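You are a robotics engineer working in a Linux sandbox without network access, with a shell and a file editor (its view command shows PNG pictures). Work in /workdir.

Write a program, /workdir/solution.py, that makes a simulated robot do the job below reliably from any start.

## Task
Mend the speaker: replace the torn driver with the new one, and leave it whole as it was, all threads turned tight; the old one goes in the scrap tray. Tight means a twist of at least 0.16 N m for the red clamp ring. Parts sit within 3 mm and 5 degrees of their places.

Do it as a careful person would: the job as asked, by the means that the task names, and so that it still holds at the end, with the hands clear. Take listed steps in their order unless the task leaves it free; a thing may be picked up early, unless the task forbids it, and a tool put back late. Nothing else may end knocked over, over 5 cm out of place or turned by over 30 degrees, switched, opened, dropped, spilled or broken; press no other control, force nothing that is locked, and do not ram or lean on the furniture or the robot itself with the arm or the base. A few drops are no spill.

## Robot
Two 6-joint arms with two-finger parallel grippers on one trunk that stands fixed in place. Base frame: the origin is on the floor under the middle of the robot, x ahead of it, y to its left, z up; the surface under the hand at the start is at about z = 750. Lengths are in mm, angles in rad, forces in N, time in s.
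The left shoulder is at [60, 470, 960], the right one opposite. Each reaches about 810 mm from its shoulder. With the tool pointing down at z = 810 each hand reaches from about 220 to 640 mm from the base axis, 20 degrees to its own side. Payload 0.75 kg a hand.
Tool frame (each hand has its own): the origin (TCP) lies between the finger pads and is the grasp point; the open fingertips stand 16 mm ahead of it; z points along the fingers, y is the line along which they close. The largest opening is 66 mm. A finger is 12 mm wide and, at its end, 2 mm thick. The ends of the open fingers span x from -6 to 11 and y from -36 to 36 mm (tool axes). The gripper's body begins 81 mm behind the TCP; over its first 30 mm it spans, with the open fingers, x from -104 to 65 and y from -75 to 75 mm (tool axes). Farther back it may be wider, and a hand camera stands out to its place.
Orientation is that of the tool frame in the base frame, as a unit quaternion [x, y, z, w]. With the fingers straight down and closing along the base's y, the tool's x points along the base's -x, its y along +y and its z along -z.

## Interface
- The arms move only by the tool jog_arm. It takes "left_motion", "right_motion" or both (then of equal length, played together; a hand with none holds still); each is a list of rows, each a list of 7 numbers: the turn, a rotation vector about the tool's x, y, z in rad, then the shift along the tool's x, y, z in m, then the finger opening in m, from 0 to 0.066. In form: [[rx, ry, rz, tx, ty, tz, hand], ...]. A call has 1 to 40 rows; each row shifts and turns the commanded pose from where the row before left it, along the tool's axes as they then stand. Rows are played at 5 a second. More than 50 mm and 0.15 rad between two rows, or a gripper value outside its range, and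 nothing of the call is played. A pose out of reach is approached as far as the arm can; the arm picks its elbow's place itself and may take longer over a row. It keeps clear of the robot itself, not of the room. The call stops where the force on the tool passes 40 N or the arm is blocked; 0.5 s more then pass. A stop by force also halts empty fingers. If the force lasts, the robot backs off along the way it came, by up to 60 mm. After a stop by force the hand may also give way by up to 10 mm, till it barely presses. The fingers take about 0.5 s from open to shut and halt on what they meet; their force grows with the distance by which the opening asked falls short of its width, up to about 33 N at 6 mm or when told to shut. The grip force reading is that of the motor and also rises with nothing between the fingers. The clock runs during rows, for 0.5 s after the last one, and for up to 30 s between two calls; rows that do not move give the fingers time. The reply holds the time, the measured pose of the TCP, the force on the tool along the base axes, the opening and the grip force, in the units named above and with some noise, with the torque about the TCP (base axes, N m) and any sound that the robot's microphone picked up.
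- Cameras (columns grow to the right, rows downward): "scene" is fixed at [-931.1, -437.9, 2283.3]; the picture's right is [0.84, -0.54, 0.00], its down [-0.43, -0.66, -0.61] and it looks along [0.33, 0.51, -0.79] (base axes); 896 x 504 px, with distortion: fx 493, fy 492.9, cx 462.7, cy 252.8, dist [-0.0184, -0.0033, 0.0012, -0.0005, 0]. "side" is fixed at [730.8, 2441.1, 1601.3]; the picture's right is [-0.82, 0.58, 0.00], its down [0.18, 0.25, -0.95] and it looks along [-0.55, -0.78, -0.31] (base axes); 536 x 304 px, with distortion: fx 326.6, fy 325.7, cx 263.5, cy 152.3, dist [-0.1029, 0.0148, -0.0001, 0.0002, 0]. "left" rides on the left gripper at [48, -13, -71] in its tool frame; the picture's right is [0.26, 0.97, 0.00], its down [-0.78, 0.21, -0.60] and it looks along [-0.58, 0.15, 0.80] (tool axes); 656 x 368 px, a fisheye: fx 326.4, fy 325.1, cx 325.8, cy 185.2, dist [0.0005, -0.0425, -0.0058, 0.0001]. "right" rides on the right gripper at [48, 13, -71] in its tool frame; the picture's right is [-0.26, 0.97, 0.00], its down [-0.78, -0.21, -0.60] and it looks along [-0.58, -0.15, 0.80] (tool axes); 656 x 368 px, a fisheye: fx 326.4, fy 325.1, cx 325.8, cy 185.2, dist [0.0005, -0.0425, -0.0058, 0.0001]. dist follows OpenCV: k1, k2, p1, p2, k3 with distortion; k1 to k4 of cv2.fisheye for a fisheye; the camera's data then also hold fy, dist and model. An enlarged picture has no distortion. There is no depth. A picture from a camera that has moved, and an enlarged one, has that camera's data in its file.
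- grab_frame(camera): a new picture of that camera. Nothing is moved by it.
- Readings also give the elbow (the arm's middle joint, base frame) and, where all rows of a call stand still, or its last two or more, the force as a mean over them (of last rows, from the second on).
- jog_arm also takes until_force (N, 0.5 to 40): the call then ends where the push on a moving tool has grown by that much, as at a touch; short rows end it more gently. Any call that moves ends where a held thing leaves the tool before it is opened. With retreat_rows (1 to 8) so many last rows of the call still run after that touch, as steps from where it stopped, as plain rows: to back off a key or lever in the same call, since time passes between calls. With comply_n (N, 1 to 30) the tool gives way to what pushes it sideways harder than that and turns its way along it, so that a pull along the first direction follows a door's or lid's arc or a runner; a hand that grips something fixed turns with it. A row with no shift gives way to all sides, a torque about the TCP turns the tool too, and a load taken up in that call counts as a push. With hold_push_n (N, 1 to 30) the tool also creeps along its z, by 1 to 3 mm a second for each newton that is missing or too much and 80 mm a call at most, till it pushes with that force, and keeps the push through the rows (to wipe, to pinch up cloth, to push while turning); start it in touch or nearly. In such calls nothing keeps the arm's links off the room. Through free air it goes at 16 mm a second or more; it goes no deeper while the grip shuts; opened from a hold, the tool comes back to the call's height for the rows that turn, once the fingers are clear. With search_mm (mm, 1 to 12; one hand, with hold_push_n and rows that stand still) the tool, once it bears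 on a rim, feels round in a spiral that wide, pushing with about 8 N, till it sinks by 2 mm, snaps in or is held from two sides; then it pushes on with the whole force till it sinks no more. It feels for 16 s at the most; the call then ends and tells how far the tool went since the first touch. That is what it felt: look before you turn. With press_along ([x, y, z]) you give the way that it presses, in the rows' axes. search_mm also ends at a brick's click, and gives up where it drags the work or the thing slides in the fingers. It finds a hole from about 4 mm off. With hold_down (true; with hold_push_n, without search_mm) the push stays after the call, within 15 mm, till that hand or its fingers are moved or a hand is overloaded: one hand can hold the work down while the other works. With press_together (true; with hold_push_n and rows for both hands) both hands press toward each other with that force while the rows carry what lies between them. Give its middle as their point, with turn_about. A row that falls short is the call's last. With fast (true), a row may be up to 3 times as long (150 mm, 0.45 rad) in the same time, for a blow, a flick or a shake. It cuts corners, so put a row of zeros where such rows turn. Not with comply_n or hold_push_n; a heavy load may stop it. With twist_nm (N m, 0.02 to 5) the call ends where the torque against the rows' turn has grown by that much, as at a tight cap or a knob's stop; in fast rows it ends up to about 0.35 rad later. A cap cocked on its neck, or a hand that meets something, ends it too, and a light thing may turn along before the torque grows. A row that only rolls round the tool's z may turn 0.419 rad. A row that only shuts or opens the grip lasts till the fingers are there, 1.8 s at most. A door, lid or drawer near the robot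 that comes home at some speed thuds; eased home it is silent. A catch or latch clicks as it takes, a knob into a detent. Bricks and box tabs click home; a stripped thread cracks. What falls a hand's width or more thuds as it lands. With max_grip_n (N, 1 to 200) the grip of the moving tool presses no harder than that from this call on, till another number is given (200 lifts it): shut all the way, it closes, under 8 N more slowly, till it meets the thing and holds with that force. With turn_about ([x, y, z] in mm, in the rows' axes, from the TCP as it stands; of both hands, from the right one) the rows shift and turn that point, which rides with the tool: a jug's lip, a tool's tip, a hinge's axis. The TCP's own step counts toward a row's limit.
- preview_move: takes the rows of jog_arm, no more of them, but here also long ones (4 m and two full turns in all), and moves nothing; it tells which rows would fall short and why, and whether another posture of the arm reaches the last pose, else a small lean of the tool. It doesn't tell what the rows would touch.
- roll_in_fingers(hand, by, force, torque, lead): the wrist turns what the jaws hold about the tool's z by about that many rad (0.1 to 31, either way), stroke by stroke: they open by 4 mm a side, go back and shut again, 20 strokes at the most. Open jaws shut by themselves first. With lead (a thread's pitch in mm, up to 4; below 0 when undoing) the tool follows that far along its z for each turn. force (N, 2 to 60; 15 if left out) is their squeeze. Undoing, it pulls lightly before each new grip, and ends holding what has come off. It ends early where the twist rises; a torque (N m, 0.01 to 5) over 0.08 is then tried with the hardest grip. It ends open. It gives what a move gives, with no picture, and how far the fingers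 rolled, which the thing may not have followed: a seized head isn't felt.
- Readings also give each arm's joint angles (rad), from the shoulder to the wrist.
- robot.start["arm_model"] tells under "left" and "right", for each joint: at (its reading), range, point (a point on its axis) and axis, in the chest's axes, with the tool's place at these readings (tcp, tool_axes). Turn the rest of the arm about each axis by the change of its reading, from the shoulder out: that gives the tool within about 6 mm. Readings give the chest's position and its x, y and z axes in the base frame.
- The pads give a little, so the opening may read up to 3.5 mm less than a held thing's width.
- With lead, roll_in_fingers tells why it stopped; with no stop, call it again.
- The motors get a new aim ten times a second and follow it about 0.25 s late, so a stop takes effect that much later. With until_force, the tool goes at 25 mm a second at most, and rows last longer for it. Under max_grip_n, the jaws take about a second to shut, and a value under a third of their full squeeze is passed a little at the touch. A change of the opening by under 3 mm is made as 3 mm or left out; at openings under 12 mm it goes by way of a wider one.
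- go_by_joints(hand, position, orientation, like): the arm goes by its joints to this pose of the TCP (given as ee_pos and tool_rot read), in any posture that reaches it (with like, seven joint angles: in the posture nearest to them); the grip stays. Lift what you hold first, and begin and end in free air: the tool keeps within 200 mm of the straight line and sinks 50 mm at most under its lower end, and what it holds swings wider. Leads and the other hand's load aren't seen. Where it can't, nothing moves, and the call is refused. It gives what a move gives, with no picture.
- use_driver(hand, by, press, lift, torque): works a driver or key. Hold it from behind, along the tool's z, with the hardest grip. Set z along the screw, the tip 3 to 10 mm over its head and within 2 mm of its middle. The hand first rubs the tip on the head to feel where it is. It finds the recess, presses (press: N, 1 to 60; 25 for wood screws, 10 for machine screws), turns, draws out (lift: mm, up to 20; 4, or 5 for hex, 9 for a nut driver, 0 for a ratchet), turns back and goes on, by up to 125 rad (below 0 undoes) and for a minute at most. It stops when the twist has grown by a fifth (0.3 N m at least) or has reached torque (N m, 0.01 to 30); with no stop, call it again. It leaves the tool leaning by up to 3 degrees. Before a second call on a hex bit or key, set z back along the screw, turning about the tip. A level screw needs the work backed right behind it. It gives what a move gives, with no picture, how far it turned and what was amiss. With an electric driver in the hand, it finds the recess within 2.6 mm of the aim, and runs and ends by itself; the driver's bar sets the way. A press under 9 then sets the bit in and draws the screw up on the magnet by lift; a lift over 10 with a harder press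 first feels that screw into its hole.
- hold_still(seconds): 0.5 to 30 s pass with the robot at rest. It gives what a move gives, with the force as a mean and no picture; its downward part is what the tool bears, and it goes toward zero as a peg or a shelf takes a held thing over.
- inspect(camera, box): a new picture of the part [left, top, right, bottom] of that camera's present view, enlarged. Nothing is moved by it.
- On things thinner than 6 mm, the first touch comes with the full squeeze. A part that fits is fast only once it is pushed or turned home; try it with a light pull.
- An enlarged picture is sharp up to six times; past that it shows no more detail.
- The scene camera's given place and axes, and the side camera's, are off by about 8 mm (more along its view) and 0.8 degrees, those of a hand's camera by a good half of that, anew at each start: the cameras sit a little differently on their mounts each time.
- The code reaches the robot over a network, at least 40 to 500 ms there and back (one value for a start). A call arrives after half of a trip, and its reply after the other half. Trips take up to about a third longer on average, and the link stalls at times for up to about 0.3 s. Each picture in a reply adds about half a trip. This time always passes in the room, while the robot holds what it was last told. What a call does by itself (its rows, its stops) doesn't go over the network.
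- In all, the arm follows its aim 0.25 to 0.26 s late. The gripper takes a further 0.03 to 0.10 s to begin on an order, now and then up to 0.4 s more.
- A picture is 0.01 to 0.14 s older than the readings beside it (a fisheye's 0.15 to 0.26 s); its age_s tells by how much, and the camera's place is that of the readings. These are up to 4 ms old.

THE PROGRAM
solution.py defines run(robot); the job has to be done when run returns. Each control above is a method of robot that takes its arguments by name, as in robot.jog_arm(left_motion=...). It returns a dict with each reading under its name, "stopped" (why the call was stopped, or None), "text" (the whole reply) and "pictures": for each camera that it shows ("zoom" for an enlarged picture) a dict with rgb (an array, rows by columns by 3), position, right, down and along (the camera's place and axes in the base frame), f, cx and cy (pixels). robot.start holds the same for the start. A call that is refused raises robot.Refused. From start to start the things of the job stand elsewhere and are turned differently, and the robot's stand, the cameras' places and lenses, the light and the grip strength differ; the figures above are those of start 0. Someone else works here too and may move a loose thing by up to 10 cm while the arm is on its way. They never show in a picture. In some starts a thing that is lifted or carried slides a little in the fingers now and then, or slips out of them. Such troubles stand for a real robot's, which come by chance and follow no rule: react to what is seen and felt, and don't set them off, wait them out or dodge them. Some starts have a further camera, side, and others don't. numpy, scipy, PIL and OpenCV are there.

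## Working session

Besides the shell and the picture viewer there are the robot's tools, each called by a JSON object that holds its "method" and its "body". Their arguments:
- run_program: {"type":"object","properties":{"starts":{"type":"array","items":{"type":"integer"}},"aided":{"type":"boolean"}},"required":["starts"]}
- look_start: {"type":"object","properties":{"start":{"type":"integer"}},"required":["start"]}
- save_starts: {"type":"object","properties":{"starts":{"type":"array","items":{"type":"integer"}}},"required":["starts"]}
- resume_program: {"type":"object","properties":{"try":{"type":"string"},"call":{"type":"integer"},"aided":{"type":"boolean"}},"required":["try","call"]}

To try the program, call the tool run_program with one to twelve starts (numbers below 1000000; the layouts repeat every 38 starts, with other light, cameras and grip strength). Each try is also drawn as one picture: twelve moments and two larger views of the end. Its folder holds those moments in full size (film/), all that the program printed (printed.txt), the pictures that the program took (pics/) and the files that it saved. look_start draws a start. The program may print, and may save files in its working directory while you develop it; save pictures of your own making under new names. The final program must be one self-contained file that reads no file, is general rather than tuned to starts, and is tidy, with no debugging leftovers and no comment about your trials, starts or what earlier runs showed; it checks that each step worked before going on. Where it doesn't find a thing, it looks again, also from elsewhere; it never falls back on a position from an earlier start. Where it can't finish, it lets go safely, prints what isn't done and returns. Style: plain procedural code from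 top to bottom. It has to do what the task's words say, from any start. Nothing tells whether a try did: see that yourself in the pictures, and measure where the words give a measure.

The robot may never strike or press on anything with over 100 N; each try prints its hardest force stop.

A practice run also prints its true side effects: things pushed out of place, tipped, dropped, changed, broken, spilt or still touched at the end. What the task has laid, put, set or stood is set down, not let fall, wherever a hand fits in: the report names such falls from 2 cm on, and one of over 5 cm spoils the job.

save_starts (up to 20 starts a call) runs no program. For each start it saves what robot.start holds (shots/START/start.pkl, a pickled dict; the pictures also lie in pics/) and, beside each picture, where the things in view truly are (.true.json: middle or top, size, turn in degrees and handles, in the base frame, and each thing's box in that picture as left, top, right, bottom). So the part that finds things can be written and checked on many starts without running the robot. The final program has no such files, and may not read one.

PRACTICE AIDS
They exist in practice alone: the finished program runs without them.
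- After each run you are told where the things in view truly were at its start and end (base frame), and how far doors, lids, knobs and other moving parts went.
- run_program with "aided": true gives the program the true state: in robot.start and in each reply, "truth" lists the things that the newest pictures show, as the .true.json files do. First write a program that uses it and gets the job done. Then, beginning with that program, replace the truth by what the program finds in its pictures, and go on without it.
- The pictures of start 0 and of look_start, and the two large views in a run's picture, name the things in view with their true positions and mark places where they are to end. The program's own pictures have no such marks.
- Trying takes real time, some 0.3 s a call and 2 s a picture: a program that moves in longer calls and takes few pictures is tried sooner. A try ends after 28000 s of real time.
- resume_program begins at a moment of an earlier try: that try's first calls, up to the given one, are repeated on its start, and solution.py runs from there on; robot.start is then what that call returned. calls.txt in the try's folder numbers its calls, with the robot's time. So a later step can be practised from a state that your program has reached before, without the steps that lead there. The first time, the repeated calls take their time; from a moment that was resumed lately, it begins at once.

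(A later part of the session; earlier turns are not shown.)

```bash
cd /workdir; cat src/d_find.py
```

```text
# ---------------------------------------------------------------- the things

HALF = {"speaker": (60, 30), "housing": (60, 30), "grille": (60, 30), "tray": (50, 40),
        "ring": (23, 23), "old driver": (18, 18), "new driver": (18, 18)}
HEIGHT = {"speaker": 56, "housing": 30, "grille": 26, "tray": 22, "ring": 18.5, "old driver": 24, "new driver": 24}
WIDTH = {"speaker": 59.5, "housing": 59.5, "grille": 59, "ring": 44, "old driver": 34.5, "new driver": 34.5,
         "magnet": 23}                   # as they read in the fingers
ROUND = ("ring", "old driver", "new driver")
BOSS = -22.0                             # the threaded boss lies this far along the housing
SEAT = {"new driver": ("housing", shift(BOSS, 0, 19)),  # what takes a part, and where the part's top lies from its top
        "ring": ("housing", shift(BOSS, 0, 21.5)),
        "grille": ("housing", shift(0, 0, 26)),
        "old driver": ("tray", shift(0, 0, 6))}
AREA = (250, 650, -460, 360)             # the part of the table that is searched: x from, to, y from, to


def seat_of(name):
    host, seat = SEAT[name]
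    return PLACE[host] @ seat


def middle_of(name, T):
    return upright(*put(T, [0, 0, -HEIGHT[name] / 2]), yaw_of(T))


def held(hand):
    """The pose of what a hand holds."""
    return where(hand) @ ARM[hand]["grasp"]


def outline(name, viewer):
    """The edges of a thing's top face as they show from a viewer's place."""
    if name == "ring":
        return np.vstack([circle(22.8, (-1, 1, 0)), circle(15.8, (1, -1, 0))])
    if name in ROUND:
        near = np.linalg.norm(viewer) < 215
        return np.vstack([circle(17.95 if near else 12.5, (-1, 0, 0)), circle(15.9, (0.33, 0.33, 0.33))])
    if name == "tray":
        return rectangle(50, 40, (-1, 0, 0), trim=8)
    edges = rectangle(60, 30, (-1, 0, 0))
    if name == "housing":
        in_front = ((viewer - edges[:, :3]) * edges[:, 6:9]).sum(1) > 0
        edges[:, 9:] = np.where(in_front[:, None], (-0.7, -0.3, 0), (-1, 1, 0))
        rays = (viewer - edges[:, :3]) / max(viewer[2], 30)
        passes = [np.hypot(*(edges[:, :2] + z * rays[:, :2] - [BOSS, 0]).T) for z in (10, 22)]
        edges = edges[np.minimum(*passes) > 24]
    return edges


def clear_of(edges, viewer, radius, top, foot):
    """Those edges that show neither before nor behind a drum."""
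    steps = np.linspace(-40, 40, 41)[:, None, None] / np.linalg.norm(viewer)
    x, y, z = (edges[:, :3] + steps * (viewer - edges[:, :3])).T
    return edges[~((np.hypot(x, y) < radius + 1) & (z < top + 1) & (z > foot - 1)).any(1)]


def facing(viewer):
    """How squarely a round part's top faces a viewer; below 0, its foot does."""
    return (viewer[2] + 9) / np.linalg.norm(viewer)


def underside(name, viewer):
    """The edges of a round part's faces as they show from below."""
    if name == "ring":
        return np.vstack([circle(23.2, (-1, 1, 0), 60, -18.5), circle(18.8, (1, -1, 0), 60, -18.5)])
    flange = clear_of(circle(18, (-1, 0, 0), 70, -9.5), viewer, 12.2, -9.5, -24)
    return np.vstack([flange, circle(11.5, (-1, 0, 0), 50, -24)])


def side_outline(name, viewer):
    """The edges of a round part as they show from any side: a driver's flange and magnet, or the ring's wall."""
    if facing(viewer) < -0.68:
        return underside(name, viewer)
    colour = (-1, 1, 0) if name == "ring" else (-1, 0.7, 0)
    drums = ((22.9, 0, -18.5),) if name == "ring" else ((18, 0, -9.5), (12.2, -9.5, -24))
    parts = [outline(name, viewer)[60:]] if facing(viewer) > (0.68 if name == "ring" else 0.26) else []
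    for radius, top, foot in drums:
        edges = []
        for z, cap in ((top, 1), (foot, -1)):
            rim = circle(radius, colour, int(3 * radius), z)
            rim = rim[(((viewer - rim[:, :3]) * rim[:, 6:9]).sum(1) > 0) != (cap * (viewer[2] - z) > 0)]
            rim[:, 8] = cap
            edges.append(rim)
        for side in (1, -1):
            angle = np.arctan2(viewer[1], viewer[0]) + side * np.arccos(min(1, radius / np.hypot(*viewer[:2])))
            out = np.array([np.cos(angle), np.sin(angle), 0])
            edges.append(straight(radius * out + top * UP, radius * out + foot * UP, out, colour, 1.5))
        edges = np.vstack(edges)
        for other in [drum for drum in drums if drum[0] != radius]:
            edges = clear_of(edges, viewer, *other)
        parts.append(edges)
    return np.vstack(parts)


def corners(name):
    """Points round a thing's top and foot."""
    a, b = HALF[name]
    rim = circle(a, UP, 16)[:, :3] if name in ROUND else rectangle(a, b, UP, trim=0)[::4, :3]
    rim = rim if name in ROUND else np.vstack([rim, [[x, y, 0] for x in (a, -a) for y in (b, -b)]])
    return np.vstack([rim, rim - HEIGHT[name] * UP])


def colours_at(picture, pose, points):
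    """The colours at those of a thing's points that show."""
    uv = pixels(picture, put(pose, points))[None]
    return sample(picture["soft"], uv)[~unseen(picture, uv)]


def tint(picture, pose, edges):
    """The median colour along an outline."""
    colours = colours_at(picture, pose, edges[:, :3])
    return np.median(colours, axis=0) + 1 if len(colours) else np.ones(3)


def right_colour(picture, name, pose):
    if name == "ring":
        return reddish(tint(picture, pose, circle(19.3, UP)))
    if name in ROUND:
        cone, surround, rim = [tint(picture, pose, circle(r, UP, z=z)) for r, z in ((9, -2), (14.5, 0), (17, 0))]
        yellow = cone[2] / cone[0] < 0.5 * rim[2] / rim[0]
        return cone[0] > 1.2 * surround[0] and yellow == (name == "new driver")
    if name == "tray":
        red, green, _ = tint(picture, pose, circle(22, UP))
        return red > 1.5 * green
    red, green, _ = tint(picture, pose, rectangle(58, 28, UP))
    darkest, brightest = (0.0, 0.75) if name == "housing" else (0.55, 1.6)
    return 0.7 * green < red < 1.5 * green and darkest < green / picture["mat"] < brightest


def wrong_way_round(picture, pose):
    """Whether the plain end of the housing shows where its boss should be."""
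    plain = tint(picture, pose, rectangle(58, 28, UP))
    disc = np.vstack([circle(radius, UP, 24)[:, :3] for radius in (11, 13.5, 16, 18.5)])
    ends = [colours_at(picture, pose, disc + [x, 0, 0]) for x in (-24, 24)]
    boss, port = [np.minimum(np.abs(end - plain).max(1) / plain.max(), 0.5).sum() / max(len(end), 1) for end in ends]
    return port > boss


def genuine(picture, name, pose):
    """Whether a box's top is even and the mat shows round it, unlike the leaflet and its pictures."""
    if name in ROUND:
        return True
    a, b = HALF[name]
    around = rectangle(a + 25, b + 25, UP)[:, :3] - HEIGHT[name] * UP
    patch = np.vstack([circle(radius, UP, 17)[:, :3] for radius in (3, 5.5, 8)])
    patches = [colours_at(picture, pose, patch + [x, y, 0]) for x in (-42, -14, 14, 42) for y in (-14, 14)]
    greys = [colours[:, 1].mean() for colours in patches if len(colours) > 40] or [1]
    even = name in ("housing", "tray") or min(greys) > 0.55 * max(*greys, 0.9 * picture["mat"])
    return even and teal(colours_at(picture, pose, around)).sum() > 0.2 * len(around)


def plan_view(picture, z):
    """A grid of points at this height over the table, and their pixels."""
    grid = np.mgrid[AREA[0]:AREA[1]:2, AREA[2]:AREA[3]:2, z:z + 1][..., 0].transpose(1, 2, 0)
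    return grid, pixels(picture, put(inv(eye(picture)), grid.reshape(-1, 3))).reshape(*grid.shape[:2], 2)


def peaks(score, grid, guess, within):
    """The cells at which a score peaks near a guess, the best first."""
    near = guess is None or np.linalg.norm(grid[..., :2] - guess[:2, 3], axis=2) < within
    cells = np.argwhere((score == cv2.dilate(score, np.ones((5, 5)))) & (score > 0.15) & near)
    return sorted(map(tuple, cells), key=lambda cell: -score[cell])


def proposals(picture, name, z, guess, within):
    """The likeliest poses of a thing whose top lies at this height."""
    grid, uv = plan_view(picture, z)
    dx, dy = np.gradient(sample(picture["soft"], uv), axis=(0, 1))
    blur = 0.6 if name in ROUND else 1.2
    cos, sin, total = [cv2.GaussianBlur(a.sum(2), (0, 0), blur)
                       for a in (dx * dx - dy * dy, 2 * dx * dy, dx * dx + dy * dy)]
    weight = (~unseen(picture, uv) / (total + 20)).astype(np.float32)
    edges = outline(name, 1000 * UP)
    yaws = [0.0] if name in ROUND else np.arange(-np.pi, 0, np.pi / 45)
    scores = []
    for yaw in yaws:
        cells = tuple(np.round(put(upright(0, 0, 0, yaw), edges[:, :3])[:, :2] / 2 + 35).astype(int).T)
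        angle = 2 * (np.arctan2(edges[:, 7], edges[:, 6]) + yaw)
        score = 0
        for field, values in ((cos, np.cos(angle)), (sin, np.sin(angle))):
            kernel = np.zeros((71, 71), np.float32)
            np.add.at(kernel, cells, values / len(edges))
            score = score + cv2.filter2D(field * weight, -1, kernel, borderType=cv2.BORDER_CONSTANT)
        scores.append(score)
    turn = np.argmax(scores, axis=0)
    return [upright(*grid[cell], yaws[turn[cell]]) for cell in peaks(np.max(scores, axis=0), grid, guess, within)[:8]]


def match(picture, name, guess, doubt):
    """Fit a thing near a guessed pose. The result's "place" is its pose in the base frame."""
    camera, best = eye(picture), None
    doubt = [*doubt[:5], 1e-4 if name in ROUND else doubt[5]]
    for reaches in ((1.5, 1, 0.8), (3, 2, 1.2, 0.8)) if name in ROUND else ((2, 1.5, 1, 0.7), (7, 4, 2, 1, 0.7)):
        result = fit(picture, inv(camera) @ guess, lambda viewer: outline(name, viewer), reaches, doubt,
                     1.5 if name == "housing" else 2.5)
        result["place"] = camera @ result["pose"]
        least = 0.45 if name in ROUND or result["match"] < 0.7 else 0.2
        if result["shown"] < least or not right_colour(picture, name, result["pose"]):
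            result["match"] = 0.0
        best = result if best is None or result["match"] > best["match"] + 0.03 else best
        if best["match"] > 0.93:
            break
    return best


def calibrated(hand):
    return sum(sight["hand"] == hand for sight in ROBOT["sightings"]) >= 3


def taken_by_twin(name, T):
    """Whether the like of a thing is known to be at this pose."""
    twins = [(other, place) for other, place in PLACE.items() if other != name and HALF[other] == HALF[name]]
    return any(distance(middle_of(other, place), middle_of(name, T)) < 1.4 * HALF[name][1]
               and abs(place[2, 3] - T[2, 3]) < 15 + 15 * lies(T) for other, place in twins)


def suits(picture, name, colours):
    """Which colours can be those of a round part: red for the ring, less teal than the mat for a driver."""
    if name == "ring":
        return reddish(colours)
    return (colours[..., 0] > (picture["hue"] + 0.13) * colours[..., 1]) & ~reddish(colours)


def odd_places(picture, name, guess, within):
    """Groups of neighbouring places at which something else than the mat shows, down on it or up on another thing."""
    heights = cv2.resize(relief(name), None, fx=2, fy=2, interpolation=cv2.INTER_NEAREST)
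    around = cv2.dilate(np.uint8(heights == 0), np.ones((25, 25))) > 0
    for floor, likely in ((0, around & (heights < 12)), (32, cv2.dilate(heights, np.ones((7, 7))) > 20)):
        grid, uv = plan_view(picture, MAT + floor + 15)
        window, share = (21, 0.22) if name == "ring" else (9, 0.4)
        likely &= cv2.blur(np.float32(suits(picture, name, sample(picture["soft"], uv))), (window, window)) > share
        likely &= ~unseen(picture, uv) & (np.linalg.norm(grid - eye(picture)[:3, 3], axis=2) < 400)
        places = grid[likely & (guess is None or np.linalg.norm(grid[..., :2] - guess[:2, 3], axis=2) < within)]
        for tile in np.unique(places // 50, axis=0):
            yield places[(places // 50 == tile).all(1)]


def stances(picture, name, places):
    """The likeliest poses of a round part that lies in any way at one of these places."""
    view, middle, scored = inv(eye(picture)), places.mean(0), []
    slides = (pixels(picture, put(view, places)) - pixels(picture, put(view, middle)))[:, None]
    across = 1.8 * picture["f"] / np.linalg.norm(put(view, middle))
    for heading, tilt in [*product(np.arange(18) * np.pi / 9, (0.35, 0.75, 1.17, 1.5)), (0, np.pi)]:
        T = view @ on_side(middle, heading, tilt) @ shift(0, 0, 10)
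        edges = side_outline(name, inv(T)[:3, 3])[::3]
        uv, _, normal = project(picture, T, edges)
        inside, outside = [sample(picture["soft"], uv + slides + side * across * normal) for side in (-1, 1)]
        scores = np.tanh(((outside - inside) * edges[:, 9:]).sum(2) / (0.1 * picture["mat"])).mean(1)
        scored.append((scores.max(), on_side(places[scores.argmax()], heading, tilt) @ shift(0, 0, 10)))
    return [T for score, T in sorted(scored[:-1], key=lambda pair: -pair[0])[:8] + scored[-1:] if score > 0.35]


def ends_sorted(picture, T, guess):
    """A fallen ring's pose, turned over if need be: its bore is narrower at the top than at the foot."""
    over = T @ shift(0, 0, -HEIGHT["ring"]) @ frame(rot([0, np.pi, 0]))
    view = inv(eye(picture))
    if abs(facing(inv(view @ T)[:3, 3])) < 0.2:
        return over if guess is not None and guess[:3, 2] @ T[:3, 2] < 0 else T
    near, far = (T, over) if facing(inv(view @ T)[:3, 3]) > 0 else (over, T)
    bands = [sample(picture["soft"], pixels(picture, put(view @ near, circle(radius, UP)[:, :3]))[None])
             for radius in (14.3, 17.2, 20.3)]
    narrow, wide = np.median(np.abs(np.diff(bands, axis=0)).sum(3), axis=(1, 2))
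    return near if narrow > wide else far


def detect_fallen(picture, name, guess, within):
    """Find a round part however it has come to lie."""
    def tried(start):
        result = fit(picture, inv(camera) @ start, lambda viewer: side_outline(name, viewer), (3.5, 2, 1.3, 1),
                     [8, 8, 8, 0.3, 0.3, 1e-4], 1.5)
        T = camera @ result["pose"]
        T = ends_sorted(picture, T, guess) if name == "ring" else T
        result["place"] = on_side(T[:3, 3], axis_heading(T), tilt_of(T))
        core = corners(name) * ([0.85, 0.85, 0.8] if name == "ring" else [0.6, 0.6, 0.7])
        least = 0.6 if guess is not None and distance(guess, T) < 10 else 0.7
        sure = result["match"] > least and result["shown"] > 0.7
        rests = -12 < put(T, corners(name))[:, 2].min() - MAT < 45
        sure = sure and rests and suits(picture, name, colours_at(picture, result["pose"], core)).mean() > 0.6
        return [result] if sure and not taken_by_twin(name, T) else []

    camera = eye(picture)
    results = [] if guess is None else tried(guess)
    if not results or results[0]["match"] < 0.85:
        for places in odd_places(picture, name, guess, within):
            results += [result for start in stances(picture, name, places) for result in tried(start)]
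    return max(results, key=lambda r: (r["match"] - 0.5) * r["shown"] * len(r["outline"]) ** 0.3, default=None)


def detect(picture, name, guess=None, within=np.inf):
    """Find a standing thing in a picture, within some distance of a guess."""
    rough = not calibrated(picture["hand"])
    doubt = [20, 20, 20, 0.1, 0.1, 0.1] if rough else [10, 10, 4, 0.008, 0.008, 0.1]
    if picture.get("partly"):
        doubt[2:5] = 0.1, 0.002, 0.002
    if name in ROBOT["fallen"]:
        doubt[2:5] = 10, 0.15, 0.15
    heights = [MAT + HEIGHT[name]]
    perched = [heights[0] + up for up in (16, 32, 48) if name in ROBOT["fallen"]]
    for z in [] if guess is None else [guess[2, 3]] + perched:
        heights += [z] if np.abs(z - np.array(heights)).min() > 8 else []

    def tried(start):
        result = match(picture, name, start, doubt)
        place = result["place"]
        off = abs(place[2, 3] - start[2, 3]) > (40 if rough else 12)
        off = off or tilt_of(place) > 0.2 + 2 * doubt[3] * (not rough)
        if guess is not None and distance(guess, place) < 25:
            sure = result["match"] > 0.5 if start is guess else result["match"] > 0.65 and result["shown"] > 0.45
        else:
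            sure = result["match"] > (0.8 if name in ROUND else 0.85) and result["shown"] > 0.65
            sure = sure and genuine(picture, name, result["pose"])
        return [result] if sure and not off and not taken_by_twin(name, place) else []

    results = [] if guess is None or lies(guess) else tried(guess)
    if not results or results[0]["match"] < 0.85:
        starts = [start for z in heights for start in proposals(picture, name, z, guess, within)]
        results += [result for start in starts for result in tried(start)]
    best = max(results, key=lambda r: r["match"] * r["shown"] ** 0.3, default=None)
    if best and guess is not None:
        turn = wrap(yaw_of(guess) - yaw_of(best["place"]))
        if name == "housing" and abs(np.sin(turn)) > 0.5:
            turn = np.pi * wrong_way_round(picture, best["pose"])
        elif name not in ROUND:
            turn = np.pi * (abs(turn) > np.pi / 2)
        best["pose"], best["place"] = [best[key] @ upright(0, 0, 0, turn) for key in ("pose", "place")]
    if name in ROBOT["fallen"] and name in ROUND and not (best and best["match"] > 0.85 and not lies(best["place"])):
        best = detect_fallen(picture, name, guess, within) or best
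    if best and not (name in ROBOT["fallen"] and lies(best["place"])):
        best["place"] = level(best["place"])
    return best


def lies_on(name, host):
    """Whether a thing lies on or in another."""
    x, y, _ = np.abs(gap_between(PLACE[host], PLACE[name])[:3])
    return name != host and x < HALF[host][0] and y < HALF[host][1] and PLACE[name][2, 3] > PLACE[host][2, 3]


def riders_of(host):
    return [name for name in PLACE if host in ("housing", "tray") and host in PLACE and lies_on(name, host)]


def note(name, T):
    """Note a thing's place; what lies on it goes with it."""
    for rider in riders_of(name):
        PLACE[rider] = T @ inv(PLACE[name]) @ PLACE[rider]
    PLACE[name] = T


def has_moved(name, before):
    x_axis, _, z_axis, position = np.linalg.norm(PLACE[name] - before, axis=0)
    return position > 15 or (z_axis > 0.3 if name in ROUND else x_axis > 0.15)


def see(hand, name, picture=None, within=20):
    """Take a picture from where the hand is and note a standing thing's place. Tells how well it showed."""
    picture = picture or photo(hand)
    arm = ARM[hand]
    if arm["holds"]:
        picture = dict(picture, hidden=picture["hidden"].copy(), partly=True)
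        cover(picture, put(inv(arm["mount"]) @ arm["grasp"], corners(arm["holds"])))
    result = detect(picture, name, PLACE[name], within)
    if result:
        note(name, result["place"])
    return result["match"] if result else 0.0


def hole_field(viewer):
    """The border of the grille's holes, as far as they can be told apart from a viewer's place."""
    edges = rectangle(55, 25, (-1, 0, 0))
    ranges = np.linalg.norm(viewer - edges[:, :3], axis=1)
    long_sides = (np.abs(edges[:, 7]) > 0.5) & (ranges < max(125, ranges.min() + 40))
    return edges[long_sides | (viewer[2] > 0.0036 * ranges ** 2)]


def perforation(picture, T):
    """A picture that is bright where the grille at this pose has holes; from near, they are plainer than its edges."""
    def filled(image, size):
        return cv2.morphologyEx(image, cv2.MORPH_CLOSE, cv2.getStructuringElement(cv2.MORPH_ELLIPSE, (size, size)))

    green, size = picture["soft"][..., 1] + 5, int(600 / np.clip((inv(T) @ eye(picture))[2, 3], 40, 120)) | 1
    field = filled(np.clip(1 - green / filled(green, 2 * size + 1), 0.05, 0.2), size)
    return dict(picture, soft=cv2.GaussianBlur(np.dstack([1000 * field] * 3), (0, 0), 1.2), mat=np.inf)


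def see_held(hand, picture=None):
    """Measure how the held thing sits in the fingers, in which it may have slid. Tells whether it showed."""
    arm, T, picture = ARM[hand], where(hand), picture or photo(hand)
    camera, perforated = eye(picture), arm["holds"] in ("speaker", "grille")
    slides = [(x, z, tilt) for tilt in (0, -0.2, 0.2) for z in (0, 4) for x in (0, -4, 4)]
    if perforated:
        fields = [perforation(picture, raised(held(hand), -z)) for z in (0, 15, 30)]
        slides += [*product([0], (8, 12, 16, 20, 25), (0, -0.15, 0.15)), *product([0], [0], (-0.4, 0.4)),
                   *product(range(-55, 56, 10), [0], [0])]
    best, score = None, 0.68 if perforated else 0.55
    for x, z, tilt in slides:
        start = T @ shift(0, 0, 14) @ frame(rot([0, tilt, 0])) @ shift(0, 0, -14) @ arm["grasp"]
        start = shift(*x * np.cross(UP, T[:3, 1]) - z * UP) @ start
        if perforated:
            doubt = [6, 6, 6, 0.05, 0.05, 0.02 + z / 700]
            result = fit(fields[z // 10], inv(camera) @ start, hole_field, (5, 3, 2, 1.2), doubt, 8)
        else:
            result = match(picture, arm["holds"], start, [6, 6, 6, 0.02, 0.02, 0.02])
        grasp = inv(T) @ camera @ result["pose"]
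        slid = np.linalg.norm(grasp[:3, 3] - arm["grasp"][:3, 3])
        merit = result["match"] - (0.007 * min(slid, 16) if perforated else 0.015 * slid)
        grazing = perforated and inv(result["pose"])[2, 3] < 48
        if merit > score and abs(grasp[1, 3]) < 1.4 and not grazing:
            best, score = grasp, merit
        if score > (0.93 if perforated else 0.82):
            break
    if best is not None:
        arm["grasp"] = best
    return best is not None


def viewpoint(hand, name, heading, lean=0.0, away=None):
    """A pose from which the hand's camera has a thing in plain view, leaning as far as the reach asks."""
    away = away or (175 if name in ROUND else 200)
    radial = bearing(hand, PLACE[name])
    for extra in np.arange(0, 0.9, 0.1):
        T = tool((0, 0, 0), heading + np.clip(2 * extra - 0.4, 0, 0.8) * wrap(radial - heading), min(lean + extra, 0.6))
        camera = PLACE[name][:3, 3] - (away + 150 * extra) * T[:3, :3] @ [-0.46, 0.11 * SIDE[hand], 0.88]
        T[:3, 3] = camera - T[:3, :3] @ MOUNT[hand][:3, 3]
        if easy(hand, aloft(T)):
            return aloft(T)
    return None


def look_at(hand, name, heading=None):
    """Go and look at a thing. Tells whether it showed."""
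    T = viewpoint(hand, name, bearing(hand, PLACE[name]) if heading is None else heading)
    if T is None:
        return False
    park(OTHER[hand])
    travel(hand, T)
    return see(hand, name, None, 130)


# Overview poses for the left hand (x, y, z, heading, lean); the right hand's are mirrored.
OVERVIEWS = [(295, 200, 1050, -0.3, 0), (365, 180, 1040, -0.3, 0), (435, 190, 1020, -0.3, 0),
             (330, 100, 960, -0.3, 0.1), (400, 300, 950, -1.2, 0.2), (300, 280, 950, 0, 0),
             (440, 130, 940, -0.6, 0), (460, 300, 940, 0, 0), (380, 240, 940, 0.3, 0)]


def overviews(count=len(OVERVIEWS)):
    """Pictures of the mat from one pose after the other."""
    for first in range(0, count, 3):
        for hand in HANDS:
            if not ARM[hand]["holds"]:
                park(OTHER[hand])
                for x, y, z, heading, lean in OVERVIEWS[first:first + 3]:
                    travel(hand, tool((x, SIDE[hand] * y, z), SIDE[hand] * heading, lean))
                    yield photo(hand)


def locate(name, pictures=()):
    """Find a thing anywhere on the mat: in these pictures, else in new ones."""
    def sightings(pictures):
        results = [(picture, detect(picture, name, PLACE.get(name))) for picture in pictures]
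        return [(calibrated(picture["hand"]),
                 result["match"] ** 4 * result["shown"] / np.linalg.norm(result["pose"][:3, 3]),
                 result["match"], eye(picture)[:3, 3], result["place"]) for picture, result in results if result]

    found = sightings(pictures)
    for picture in () if found else overviews():
        found += sightings([picture])
        if found and found[-1][2] > 0.8:
            break
    if not found and name in ROBOT["fallen"]:
        raise RuntimeError("the %s is nowhere to be seen" % name)
    if not found:
        ROBOT["fallen"].add(name)
        return locate(name)
    exact, _, _, camera, place = max(found, key=lambda sighting: sighting[:2])
    if lies(place):
        return note(name, place)
    top = MAT + HEIGHT[name]
    if exact and place[2, 3] > top + 13:
        top = place[2, 3]
    x, y, _ = camera + (place[:3, 3] - camera) * ((top - camera[2]) / (place[2, 3] - camera[2]) if exact else 1)
    note(name, upright(x, y, top, yaw_of(place)))


def look_for(name):
    """Find a thing that may have moved: from several sides of its last place, else anywhere."""
    def shows():
        near, far = nearest_first(PLACE[name])
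        across = wrap(2 * (axis_heading(PLACE[name]) - bearing(near, PLACE[name]))) / 2
        endways = np.clip(across, -1, 1) if lies(PLACE[name]) else 0
        return any(look_at(hand, name, bearing(hand, PLACE[name]) + turn)
                   for hand, turn in ((near, endways), (near, 1.1), (near, -1.1), (far, 0)))

    if not shows():
        locate(name)
        shows()


def look_round(hand):
    """Look at the closed speaker from several sides to learn an arm's faults. Gives the pictures."""
    pictures, spot = [], None
    views = [(0, 0.1, 240), (0.9, 0.1, 200), (-0.9, 0.1, 200), (0, 0.35, 190), (-0.4, -0.1, 170), (0.4, 0.2, 260),
             (-0.5, 0.3, 230), (0.5, 0, 180)]
    park(OTHER[hand])
    for turn, lean, away in views:
        T = viewpoint(hand, "speaker", bearing(hand, PLACE["speaker"]) + turn, lean, away)
        if T is None:
            continue
        travel(hand, T)
        picture = photo(hand)
        result = detect(picture, "speaker", PLACE["speaker"], 130)
        if result is None or result["match"] < 0.8 or result["shown"] < 0.6:
            continue
        if spot is None or distance(result["place"], spot_pose(spot)) > 8 + 12 / len(pictures):
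            spot = np.r_[result["place"][:2, 3], yaw_of(result["place"])]
        add_sighting(picture, result, spot)
        adjust()
        PLACE["speaker"] = spot_pose(spot)
        pictures.append(picture)
        if sum(sight["spot"] is spot for sight in ROBOT["sightings"]) == 5:
            break
    return pictures


def calibrate():
    """Calibrate both arms, and one against the other, on the closed speaker. Gives the pictures."""
    pictures, spots = [], {}
    for hand in nearest_first(PLACE["speaker"]):
        new = look_round(hand)
        pictures += new
        spots.update({hand: ROBOT["sightings"][-1]["spot"]} if new else {})
    if not any(map(calibrated, HANDS)) or not spots:
        raise Mishap("the cameras cannot make out the speaker")
    hand, first, last = next(iter(spots)), *[list(spots.values())[k] for k in (0, -1)]
    PLACE["speaker"] = spot_pose(first)
    if has_moved("speaker", spot_pose(last)):   # either the arms are that far apart, or the speaker was moved meanwhile
        if not look_at(hand, "speaker") or distance(PLACE["speaker"], spot_pose(first)) > 8:
            locate("speaker")
            raise Mishap("the speaker has moved")
    for sight in ROBOT["sightings"]:
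        sight["spot"] = last if sight["spot"] is first else sight["spot"]
    adjust()
    PLACE["speaker"] = spot_pose(last)
    return pictures


def survey():
    """Calibrate the arms, find the things and map the bare mat."""
    for hand in HANDS:
        find_mount(develop(ROBOT["lens"][hand], hand, fingers=False))
    pictures = list(overviews(3))
    locate("speaker", pictures)
    pictures += calibrate()
    ROBOT["home"] = PLACE["speaker"]
    locate("new driver", pictures[:6])
    locate("tray", pictures[:6])
    map_mat(pictures)
```

```bash
cd /workdir; cat src/c_vis.py; cat src/b_move.py
```

```text
# ---------------------------------------------------------------- pictures

def pixels(picture, X):
    """Pixels of points given in the camera's axes."""
    X = np.atleast_2d(X)
    if picture.get("model") == "fisheye":
        r = np.hypot(X[:, 0], X[:, 1]) + 1e-9
        angle = np.arctan2(r, X[:, 2])
        scale = angle * np.polyval([*picture["dist"][::-1], 1], angle ** 2) / r
    else:
        scale = 1 / np.maximum(X[:, 2], 1e-3)
    return np.c_[picture["cx"] + picture["f"] * X[:, 0] * scale,
                 picture["cy"] + picture.get("fy", picture["f"]) * X[:, 1] * scale]


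def sample(image, uv):
    uv = uv.astype(np.float32)
    return cv2.remap(image, uv[..., 0], uv[..., 1], cv2.INTER_LINEAR, borderMode=cv2.BORDER_REPLICATE)


def unseen(picture, uv):
    """Which pixels lie outside the picture or behind the hand."""
    size = np.array(picture["hidden"].shape[::-1])
    outside = ((uv < 2) | (uv > size - 3)).any(-1)
    outside |= np.hypot(uv[..., 0] - picture["cx"], uv[..., 1] - picture["cy"]) > 0.98 * picture["f"]
    return outside | (sample(picture["hidden"], uv) > 0)


def finger_corners(width, side):
    finger = np.array([[9.1, 0, 16], [-0.95, 0, 16], [9.1, 1.5, 16.25], [-0.95, 1.5, 16.25],
                       [13.65, 2.8, -14], [-11.2, 2.8, -14], [15.05, 15.05, -14], [-9.2, 15.05, -14]])
    return (finger + [0, width / 2, 0]) * [1, side, 1]


def cover(picture, points):
    """Mark what lies behind the hull of these points (camera's axes) as hidden."""
    s = np.linspace(0, 1, 6)[:, None, None, None]
    X = (points[:, None] * s + points[None] * (1 - s)).reshape(-1, 3)
    uv = np.clip(pixels(picture, X[X[:, 2] > 8]), -3000, 3000).astype(np.int32)
    if len(uv) > 2:
        hull = cv2.convexHull(uv)
        cv2.fillConvexPoly(picture["hidden"], hull, 1)
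        cv2.polylines(picture["hidden"], [hull], True, 1, 5)


def teal(colours):
    red, green, blue = np.moveaxis(colours, -1, 0)
    return (green > 1.3 * red + 4) & (blue > 1.1 * red + 4)


def reddish(colours, ratio=1.6):
    return colours[..., 0] > ratio * colours[..., 1:].max(-1)


def develop(picture, hand, fingers=True):
    arm = ARM[hand]
    picture = dict(picture, hand=hand, q=arm["q"].copy())
    picture["soft"] = cv2.GaussianBlur(picture["rgb"].astype(np.float32), (0, 0), 0.8)
    red, green, _ = np.vstack([picture["soft"][teal(picture["soft"])], [128, 255, 255]]).T
    picture.update(mat=np.percentile(green, 70), hue=np.median(red / green))   # the mat's brightness and colour
    picture["hidden"] = np.zeros(picture["rgb"].shape[:2], np.uint8)
    for side in (1, -1) if fingers else ():
        finger = finger_corners(arm["width"], side)
        finger[4:] += 1.3 * (finger[4:] - finger[:4])
        cover(picture, put(inv(arm["mount"]), finger))
    return picture


def eye(picture):
    return true_camera(picture["hand"], picture["q"])


def photo(hand):
    reply = ROBOT["robot"].grab_frame(camera=hand)
    ROBOT["heard"] += str(reply.get("heard", ""))
    return develop(reply["pictures"][hand], hand)


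# ---------------------------------------------------------------- fitting outlines
# An outline is a table of edge samples: point, tangent, outward direction, and the
# mix of red, green and blue that grows from inside to outside.

def straight(a, b, outward, colour, step=2.0, trim=1.5):
    a, b = np.array(a, float), np.array(b, float)
    length = np.linalg.norm(b - a)
    trim = min(trim, length / 3)
    s = np.linspace(trim, length - trim, max(2, int(length / step)))[:, None] / length
    return np.hstack([a + (b - a) * s, np.tile([*(b - a) / length, *outward, *colour], (len(s), 1))])


def circle(radius, colour, count=60, z=0.0):
    angle = np.arange(count) * 2 * np.pi / count
    out = np.c_[np.cos(angle), np.sin(angle), 0 * angle]
    return np.hstack([out * radius + z * UP, np.cross(UP, out), out, np.tile(colour, (count, 1))])


def rectangle(a, b, colour, trim=2.5):
    return np.vstack([straight([-a, s * b, 0], [a, s * b, 0], [0, s, 0], colour, trim=trim) for s in (1, -1)]
                     + [straight([s * a, -b, 0], [s * a, b, 0], [s, 0, 0], colour, trim=trim) for s in (1, -1)])


def silhouette(body, viewer, colour, step=2.0, trim=1.5, open_end=()):
    rays = body - viewer
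    ahead = (rays / np.linalg.norm(rays, axis=1)[:, None]).mean(0)
    across = np.linalg.svd(ahead[None])[2][1:]
    ring = ConvexHull(rays @ across.T / (rays @ ahead)[:, None]).vertices
    parts = []
    for i, j in zip(ring, np.roll(ring, -1)):
        if i not in open_end or j not in open_end:
            normal = np.cross(rays[i], rays[j])
            normal *= -np.sign(normal @ ahead) / np.linalg.norm(normal)
            parts.append(straight(body[i], body[j], normal, colour, step, trim))
    return np.vstack(parts)


def project(picture, T, table):
    """For each sample: its pixel, and the picture's directions along the edge and outward."""
    uv = pixels(picture, put(T, table[:, :3]))
    along = pixels(picture, put(T, table[:, :3] + 0.05 * table[:, 3:6])) - uv
    along /= np.linalg.norm(along, axis=1)[:, None] + 1e-12
    normal = np.c_[along[:, 1], -along[:, 0]]
    outward = pixels(picture, put(T, table[:, :3] + 0.05 * table[:, 6:9])) - uv
    return uv, along, normal * np.where((outward * normal).sum(1) < 0, -1, 1)[:, None]


def find_edges(picture, T, table, reach, least):
    """For each sample: the strongest edge across it within reach (mm), its normal, whether found, whether in view."""
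    X = put(T, table[:, :3])
    uv, along, normal = project(picture, T, table)
    half = int(np.ceil(max(2.5, reach * picture["f"] / np.median(np.linalg.norm(X, axis=1))))) + 2
    steps = np.arange(-half, half + 1)
    spots = uv[:, None] + steps[None, :, None] * normal[:, None]
    colours = sum(sample(picture["soft"], spots + k * along[:, None]) for k in range(-2, 3)) / 5
    on_white = (colours[:, -1, :2] > picture["mat"] * np.array([1.3, 1.15])).all(1)
    slope = np.gradient((colours * np.where(on_white[:, None], [0, 1, 0], table[:, 9:12])[:, None]).sum(2), axis=1)
    blind = unseen(picture, spots)
    k = np.argmax((np.where(blind, 0, slope) * (1 - 0.5 * (steps / half) ** 2))[:, 1:-1], 1) + 1
    i = np.arange(len(k))
    a, b, c = slope[i, k - 1], slope[i, k], slope[i, k + 1]
    in_view = ~blind[:, half] & (X[:, 2] > 5)
    found = in_view & (b >= least) & (b >= a) & (b >= c) & ~blind[i, k]
    offset = steps[k] + 0.5 * (a - c) / np.minimum(a - 2 * b + c, -1e-6)
    return uv + offset[:, None] * normal, normal, found, in_view


def fit(picture, guess, shape, reaches, doubt, least=2.0, prior=None):
    """Fit a shape (a function of the viewer's place that gives its outline); poses are in the camera's axes."""
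    T, prior = guess, guess if prior is None else prior
    hold = np.asarray(doubt, float) ** -2
    for reach in reaches:
        table = shape(inv(T)[:3, 3])
        edges, normal, found, in_view = find_edges(picture, T, table, reach, least)
        if found.sum() < 12:
            return {"pose": T, "match": 0.0, "shown": 0.0, "outline": table}
        points, edges, normal = table[found, :3], edges[found], normal[found]
        per_mm = picture["f"] / np.median(np.linalg.norm(put(T, points), axis=1))
        for share in (0.5, 0.35, 0.25, 0.2, 0.15, 0.15):
            r, *moved = [((pixels(picture, put(T @ nudge(d), points)) - edges) * normal).sum(1)
                         for d in np.vstack([np.zeros(6), 1e-4 * np.eye(6)])]
            J = (np.array(moved) - r).T / 1e-4
            width = max(0.5, share * reach * per_mm)
            weight = (1 + (r / width) ** 2) ** -2 / (2 * width) ** 2
            firmness = J.T @ (J * weight[:, None])
            T = T @ nudge(-np.linalg.solve(firmness + np.diag(hold),
                                           J.T @ (weight * r) + hold * gap_between(prior, T)))
    close = np.abs(r) < max(1.0, 0.35 * per_mm)
    return {"pose": T, "match": close.sum() / in_view.sum(), "shown": in_view.mean(),
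            "firmness": firmness, "outline": table}


def find_mount(picture):
    """Find the camera's true place on the hand from the fingers' outlines."""
    hand = picture["hand"]

    def fingers(viewer):
        return np.vstack([silhouette(finger_corners(ARM[hand]["width"], side), viewer, (0.33, 0.33, 0.33),
                                     0.7, 0.7, (4, 5, 6, 7)) for side in (1, -1)])

    given = inv(MOUNT[hand])
    fits = [fit(picture, given @ shift(x, y, 0), fingers, (6, 4, 2, 1, 0.5), [5] * 3 + [0.006] * 3, prior=given)
            for x in (0, -6, 6) for y in (0, -6, 6)]
    best = max(fits, key=lambda f: f["match"])
    if best["match"] > 0.6:
        ARM[hand]["mount"] = inv(best["pose"])
    return best["match"]


# ---------------------------------------------------------------- calibration
# A hand's fault holds six joint offsets, six sags and what is left of its camera's misplacement.

FAULT_SIZE = np.array([0.02, 0.02, 0.02, 0.06, 0.03, 0.06, 1e-5, 0.01, 0.01, 0.01, 0.01, 1e-5,
                       0.3, 0.3, 0.3, 0.004, 0.004, 0.004])
SIGHT_NOISE = np.array([0.25, 0.25, 0.3, 0.002, 0.002, 0.002])


def spot_pose(spot):
    return upright(spot[0], spot[1], MAT + HEIGHT["speaker"], spot[2])


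def add_sighting(picture, result, spot):
    """Note a sighting of the closed speaker, which stands at spot (x, y, yaw)."""
    spread = np.linalg.inv(result["firmness"] * 4 + np.diag([1e-4] * 3 + [1e-2] * 3)) + np.diag(SIGHT_NOISE ** 2)
    ROBOT["sightings"].append({"hand": picture["hand"], "q": picture["q"], "pose": result["pose"], "spot": spot,
                               "weight": np.linalg.cholesky(np.linalg.inv(spread)).T})


def adjust():
    """Fit both arms' faults and the speaker's spots to all sightings."""
    spots = {id(sight["spot"]): sight["spot"] for sight in ROBOT["sightings"]}
    hold = np.r_[FAULT_SIZE, FAULT_SIZE, np.tile([1e3, 1e3, 10], len(spots))] ** -2
    for rounds in range(7):
        normal, pull = np.diag(hold), np.zeros(len(hold))
        pull[:36] = hold[:36] * np.r_[ARM["left"]["fault"], ARM["right"]["fault"]]
        for sight in ROBOT["sightings"]:
            r, J = sight_error(sight)
            first = 36 + 3 * list(spots).index(id(sight["spot"]))
            columns = np.r_[18 * HANDS.index(sight["hand"]) + np.arange(18), first + np.arange(3)]
            trust = 1 if rounds < 3 else 1 / (1 + r @ r / 30)
            normal[np.ix_(columns, columns)] += trust * J.T @ J
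            pull[columns] += trust * J.T @ r
        step = -np.linalg.solve(normal, pull)
        for k, hand in enumerate(HANDS):
            ARM[hand]["fault"] = ARM[hand]["fault"] + step[18 * k:18 * k + 18]
        for k, spot in enumerate(spots.values()):
            spot[:] += step[36 + 3 * k:39 + 3 * k]


def sight_error(sight):
    """A sighting's weighted error, and how the hand's fault and the thing's place change it."""
    hand, q = sight["hand"], sight["q"]
    T, J = true_tool(hand, q)
    camera, thing = true_camera(hand, q), spot_pose(sight["spot"])
    R, view = thing[:3, :3], camera[:3, :3]
    joints = np.vstack([J[:3] + np.cross(J[3:].T, thing[:3, 3] - T[:3, 3]).T, J[3:]])
    mount = np.block([[view, np.cross(view.T, thing[:3, 3] - camera[:3, 3]).T], [np.zeros((3, 3)), view]])
    moves = np.hstack([-joints, -joints * J[2] / 500, -mount, np.eye(6)[:, [0, 1, 5]]])
    moves = np.vstack([R.T @ moves[:3], R.T @ moves[3:]])
    return sight["weight"] @ gap_between(camera @ sight["pose"], thing), sight["weight"] @ moves


# ---------------------------------------------------------------- moving
# The joints are soft and stick. Each is commanded a little ahead of where it is to go.

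PLAY = np.array([[-2, 3], [-46, -3], [-14, 3], [-4, 4], [-8, 3], [-4, 4]]) / 1000  # backward, forward
STIFFNESS = np.array([90, 200, 200, 12, 40, 11.0])                                # N m per rad
FINE = [0, 1, 4, 5]                                                               # waist, shoulder, wrist, roll


def read(reply):
    """Note a reply's readings."""
    ROBOT["reply"] = reply
    ROBOT["heard"] += str(reply.get("heard", ""))
    for hand, arm in ARM.items():
        q = np.array(reply[hand + "_joint angles"])[JOINTS]
        T, J = forward(hand, q)
        miss = np.array(reply[hand + "_ee_pos"]) - T[:3, 3]
        arm["q"] = q + J[:3].T @ np.linalg.solve(J[:3] @ J[:3].T + 150.0 ** 2 * np.eye(3), miss)
        arm["width"] = reply[hand + "_finger_gap"]
    return reply


def latched():
    """Whether the grille was last heard snapping on rather than popping off."""
    return ROBOT["heard"].rfind("snap") >= ROBOT["heard"].rfind("pop")


def set_up(robot):
    start = robot.start
    for store in (ROBOT, ARM, PLACE):
        store.clear()
    ROBOT.update(robot=robot, lens={hand: start["pictures"][hand] for hand in HANDS}, sightings=[],
                 heard="", threaded=True, undone=0.0, fallen=set(), tried=[], bare=np.ones(CELLS.shape[:2], bool))
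    chest = np.array([0, 0, start["chest position"][2]])
    for hand in HANDS:
        model = start["arm_model"][hand]
        axis = np.array(model["axis"])[JOINTS]
        ARM[hand] = {"at": np.array(model["at"])[JOINTS], "range": np.array(model["range"])[JOINTS],
                     "point": np.array(model["point"])[JOINTS] + chest,
                     "axis": axis / np.linalg.norm(axis, axis=1)[:, None],
                     "tool": frame(square_up(model["tool_axes"]).T, model["tcp"] + chest),
                     "fault": np.zeros(18), "mount": MOUNT[hand], "play": PLAY.copy(),
                     "opening": 66.0, "grips": None, "holds": None, "grasp": None,
                     "parked": False, "anchored": False}
    read(start)
    for arm in ARM.values():
        arm["order"] = arm["q"] + PLAY.mean(1)


def where(hand):
    return true_tool(hand, ARM[hand]["q"])[0]


def play(hand, orders, **options):
    """Play a list of commanded joint angles."""
    arm, todo = ARM[hand], [ARM[hand]["order"]]
    arm["parked"] = False
    for order in orders:
        step = gap_between(forward(hand, todo[-1])[0], forward(hand, order)[0])
        turn = 0.4 if (order[:5] == todo[-1][:5]).all() else 0.14
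        count = int(max(np.linalg.norm(step[:3]) / 45, np.linalg.norm(step[3:]) / turn)) + 1
        todo += list(np.linspace(todo[-1], order, count + 1)[1:])
    for first in range(0, len(todo) - 1, 40):
        poses = [forward(hand, order)[0] for order in todo[first:first + 41]]
        steps = [gap_between(a, b) for a, b in zip(poses, poses[1:])]
        rows = [[*step[3:].tolist(), *(step[:3] / 1000).tolist(), arm["opening"] / 1000] for step in steps]
        reply = read(ROBOT["robot"].jog_arm(**{hand + "_motion": rows}, **options))
        arm["order"] = todo[first + len(rows)]
        if reply["stopped"]:   # each arm's command is then its pose at the stop, with its sag made up for
            for each in ARM.values():
                each.update(order=each["q"] + each["play"].mean(1), anchored=False)
            arm["order"][5] -= forward(hand, arm["q"])[1][3:, 5] @ reply[hand + "_torque"] / STIFFNESS[5]
        if arm["grips"] and arm["width"] < WIDTH[arm["grips"]] - 5:
            name, arm["grips"] = arm["grips"], None
            raise Mishap("the %s slipped out of the fingers" % name)
        if reply["stopped"]:
            break
    return reply


def follow(hand, path, free=True):
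    """Make the joints follow a path in spite of their friction; in free air, learn that friction."""
    arm = ARM[hand]
    if min(q[4] for q in path) < 0.12:
        raise Mishap("the %s wrist would have to straighten" % hand)
    low, high = arm["play"].T
    orders, way, rest = [], np.zeros(6), path[0]
    for q in path[1:]:
        moving = np.abs(q - rest) > 0.0005
        way, rest = np.where(moving, np.sign(q - rest), way), np.where(moving, q, rest)
        lead = (low + high) / 2 + way * (high - low) / 2
        orders += [rest + lead] if orders else [path[0] + lead, rest + lead]
    if play(hand, orders + orders[-1:])["stopped"]:
        raise Mishap("the %s hand ran into something" % hand)
    for j in np.flatnonzero(way) if free else ():
        end = int(way[j] > 0)
        change = 0.5 * np.clip(rest[j] - arm["q"][j], -0.015, 0.015)
        arm["play"][j, end] += change
        if arm["play"][j, 1] - arm["play"][j, 0] < 0.5 * np.ptp(PLAY[j]):
            arm["play"][j, 1 - end] += change
    arm["play"] = np.clip(arm["play"], PLAY - 0.03, PLAY + 0.03)


def move(hand, *goals, step=20.0, free=True):
    """Go along straight lines through these poses."""
    path, T = [ARM[hand]["q"]], where(hand)
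    for goal in goals:
        gap = gap_between(T, goal)
        count = int(max(np.linalg.norm(gap[:3]) / step, np.linalg.norm(gap[3:]) / 0.09)) + 1
        for k in range(1, count + 1):
            path.append(solve(hand, between(T, goal, k / count), path[-1])[0])
        T = goal
    follow(hand, path, free)


def steer(hand, q, goal, joints):
    """The angles at which the tool has goal's position and turn about its z, if only these joints move."""
    q = q.copy()
    for _ in range(3):
        T, J = true_tool(hand, q)
        miss = np.r_[goal[:3, 3] - T[:3, 3], 100 * gap_between(T, goal)[5]]
        J = np.vstack([J[:3], 100 * T[:3, 2] @ J[3:]])[:, joints]
        q[joints] += np.linalg.solve(J.T @ J + 20 ** 2 * np.eye(len(joints)), J.T @ miss)
    return q


def short_way(hand, q, goal, step=2.5):
    """A straight path that leaves out the elbow, whose jerks are too coarse for fine work."""
    start = true_tool(hand, q)[0]
    count = int(np.linalg.norm(goal[:3, 3] - start[:3, 3]) / step) + 1
    return list(np.linspace(q, steer(hand, q, goal, FINE), count + 1))


def creep(hand, goal, free=False):
    follow(hand, short_way(hand, ARM[hand]["q"], goal), free)


def settle(hand, goal, within, height=2.5):
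    """Correct a hand in free air until it is this close to the goal sideways, and in height."""
    for rounds in range(6):
        T = where(hand)
        above, turn = T[2, 3] - goal[2, 3], np.abs(gap_between(T, goal)[3:])
        if above > 8 and rounds:
            raise Mishap("the hand came down on something")
        if turn[:2].max() > 0.03:
            move(hand, goal, step=5)
        elif distance(T, goal) > within or abs(above) > height or turn[2] > 0.01:
            creep(hand, raised(goal, above) if abs(above) < height else goal, free=True)
        else:
            break


def shoulder_to(hand, q, z):
    """The angles at which the tool is at this height, if only the shoulder moves."""
    q = q.copy()
    for _ in range(3):
        T, J = true_tool(hand, q)
        q[1] += (z - T[2, 3]) / J[2, 1]
    return q


def thread_through(hand, gate, depth):
    """Pass exactly through a pose, by the shoulder alone once the other joints are set, and go on straight down."""
    arm, z = ARM[hand], gate[2, 3]
    q = solve(hand, gate, arm["q"])[0]
    move(hand, true_tool(hand, shoulder_to(hand, q, z + 7))[0], step=5)
    for _ in range(8):
        miss = gap_between(true_tool(hand, shoulder_to(hand, arm["q"], z))[0], gate)
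        if np.hypot(*miss[:2]) < 0.5 and abs(miss[5]) < 0.006:
            break
        q = steer(hand, arm["q"], gate, FINE)
        q[1] = arm["q"][1] if where(hand)[2, 3] > z + 3.5 else shoulder_to(hand, q, z + 7)[1]
        follow(hand, [arm["q"], q])
    arc = list(np.linspace(arm["q"], shoulder_to(hand, arm["q"], z - 3), 6))
    follow(hand, arc[:-1] + short_way(hand, arc[-1], raised(gate, -depth)), free=False)


def anchor(hand):
    """Rows are steps from the robot's commanded pose; after the start or a stop, set that to a known one."""
    arm = ARM[hand]
    order = arm["q"] + PLAY.mean(1)
    T = forward(hand, order)[0]
    try:
        read(ROBOT["robot"].go_by_joints(hand=hand, position=T[:3, 3].tolist(),
                                         orientation=Rotation.from_matrix(T[:3, :3]).as_quat().tolist(),
                                         like=list(ROBOT["reply"][hand + "_joint angles"])))
    except ROBOT["robot"].Refused:
        return
    arm.update(order=order, play=PLAY.copy(), anchored=True)


def swing(hand, goal):
    """Go to a pose joint by joint, through free air."""
    start, end = ARM[hand]["q"], posture(hand, goal)
    if end is None:
        raise Mishap("a pose is out of the %s hand's reach" % hand)
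    count = 2
    while True:
        path = list(np.linspace(start, end, count))
        poses = [forward(hand, q)[0] for q in path]
        steps = np.array([gap_between(a, b) for a, b in zip(poses, poses[1:])])
        excess = np.linalg.norm(steps.reshape(-1, 2, 3) / [[25], [0.12]], axis=2).max()
        if excess <= 1:
            return follow(hand, path)
        count = int(count * excess) + 1


def travel(hand, goal):
    """Take an empty hand up, over and down to a pose."""
    if where(hand)[2, 3] < TRAVEL - 10:
        move(hand, aloft(where(hand)), step=12)
    if not ARM[hand]["anchored"]:
        anchor(hand)
    swing(hand, aloft(goal))
    if goal[2, 3] < TRAVEL:
        move(hand, goal, step=12)


def park(hand):
    if not ARM[hand]["parked"]:
        travel(hand, tool((340, SIDE[hand] * 330, 960), -SIDE[hand] * 0.4))
        ARM[hand]["parked"] = True


def relax(hand):
    """Command the middle of each joint's play: the hand stays put and bears on nothing."""
    arm = ARM[hand]
    order = arm["q"] + arm["play"].mean(1)
    return play(hand, [(arm["order"] + order) / 2, order])


def bear_down(hand, force):
    """Press straight down on what the hand touches."""
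    arm = ARM[hand]
    J = forward(hand, arm["q"])[1]
    way = np.sign(np.linalg.solve(J, [0, 0, -1, 0, 0, 0])) * [0, 1, 0, 0, 0, 0]
    order = arm["q"] + arm["play"].mean(1) + way * np.ptp(arm["play"], axis=1) / 2 - force * J[2] / 1000 / STIFFNESS
    return play(hand, list(np.linspace(arm["order"], order, 5)[1:]) + [order])


def grip(hand, opening):
    ARM[hand].update(opening=float(opening), grips=None)
    play(hand, [ARM[hand]["order"]])
    return ARM[hand]["width"]


def roll(hand, angle, step, **options):
    """Roll the wrist alone to this angle; above 0 lies anticlockwise, seen from above."""
    arm = ARM[hand]
    order = np.r_[arm["order"][:5], angle * roll_sense(hand)]
    count = int(abs(order[5] - arm["order"][5]) / step) + 1
    return play(hand, list(np.linspace(arm["order"], order, count + 1)[1:]) + [order], **options)


def roll_sense(hand):
    return np.sign(forward(hand, ARM[hand]["q"])[1][5, 5])


def rolled(hand):
    return ARM[hand]["q"][5] * roll_sense(hand)
```

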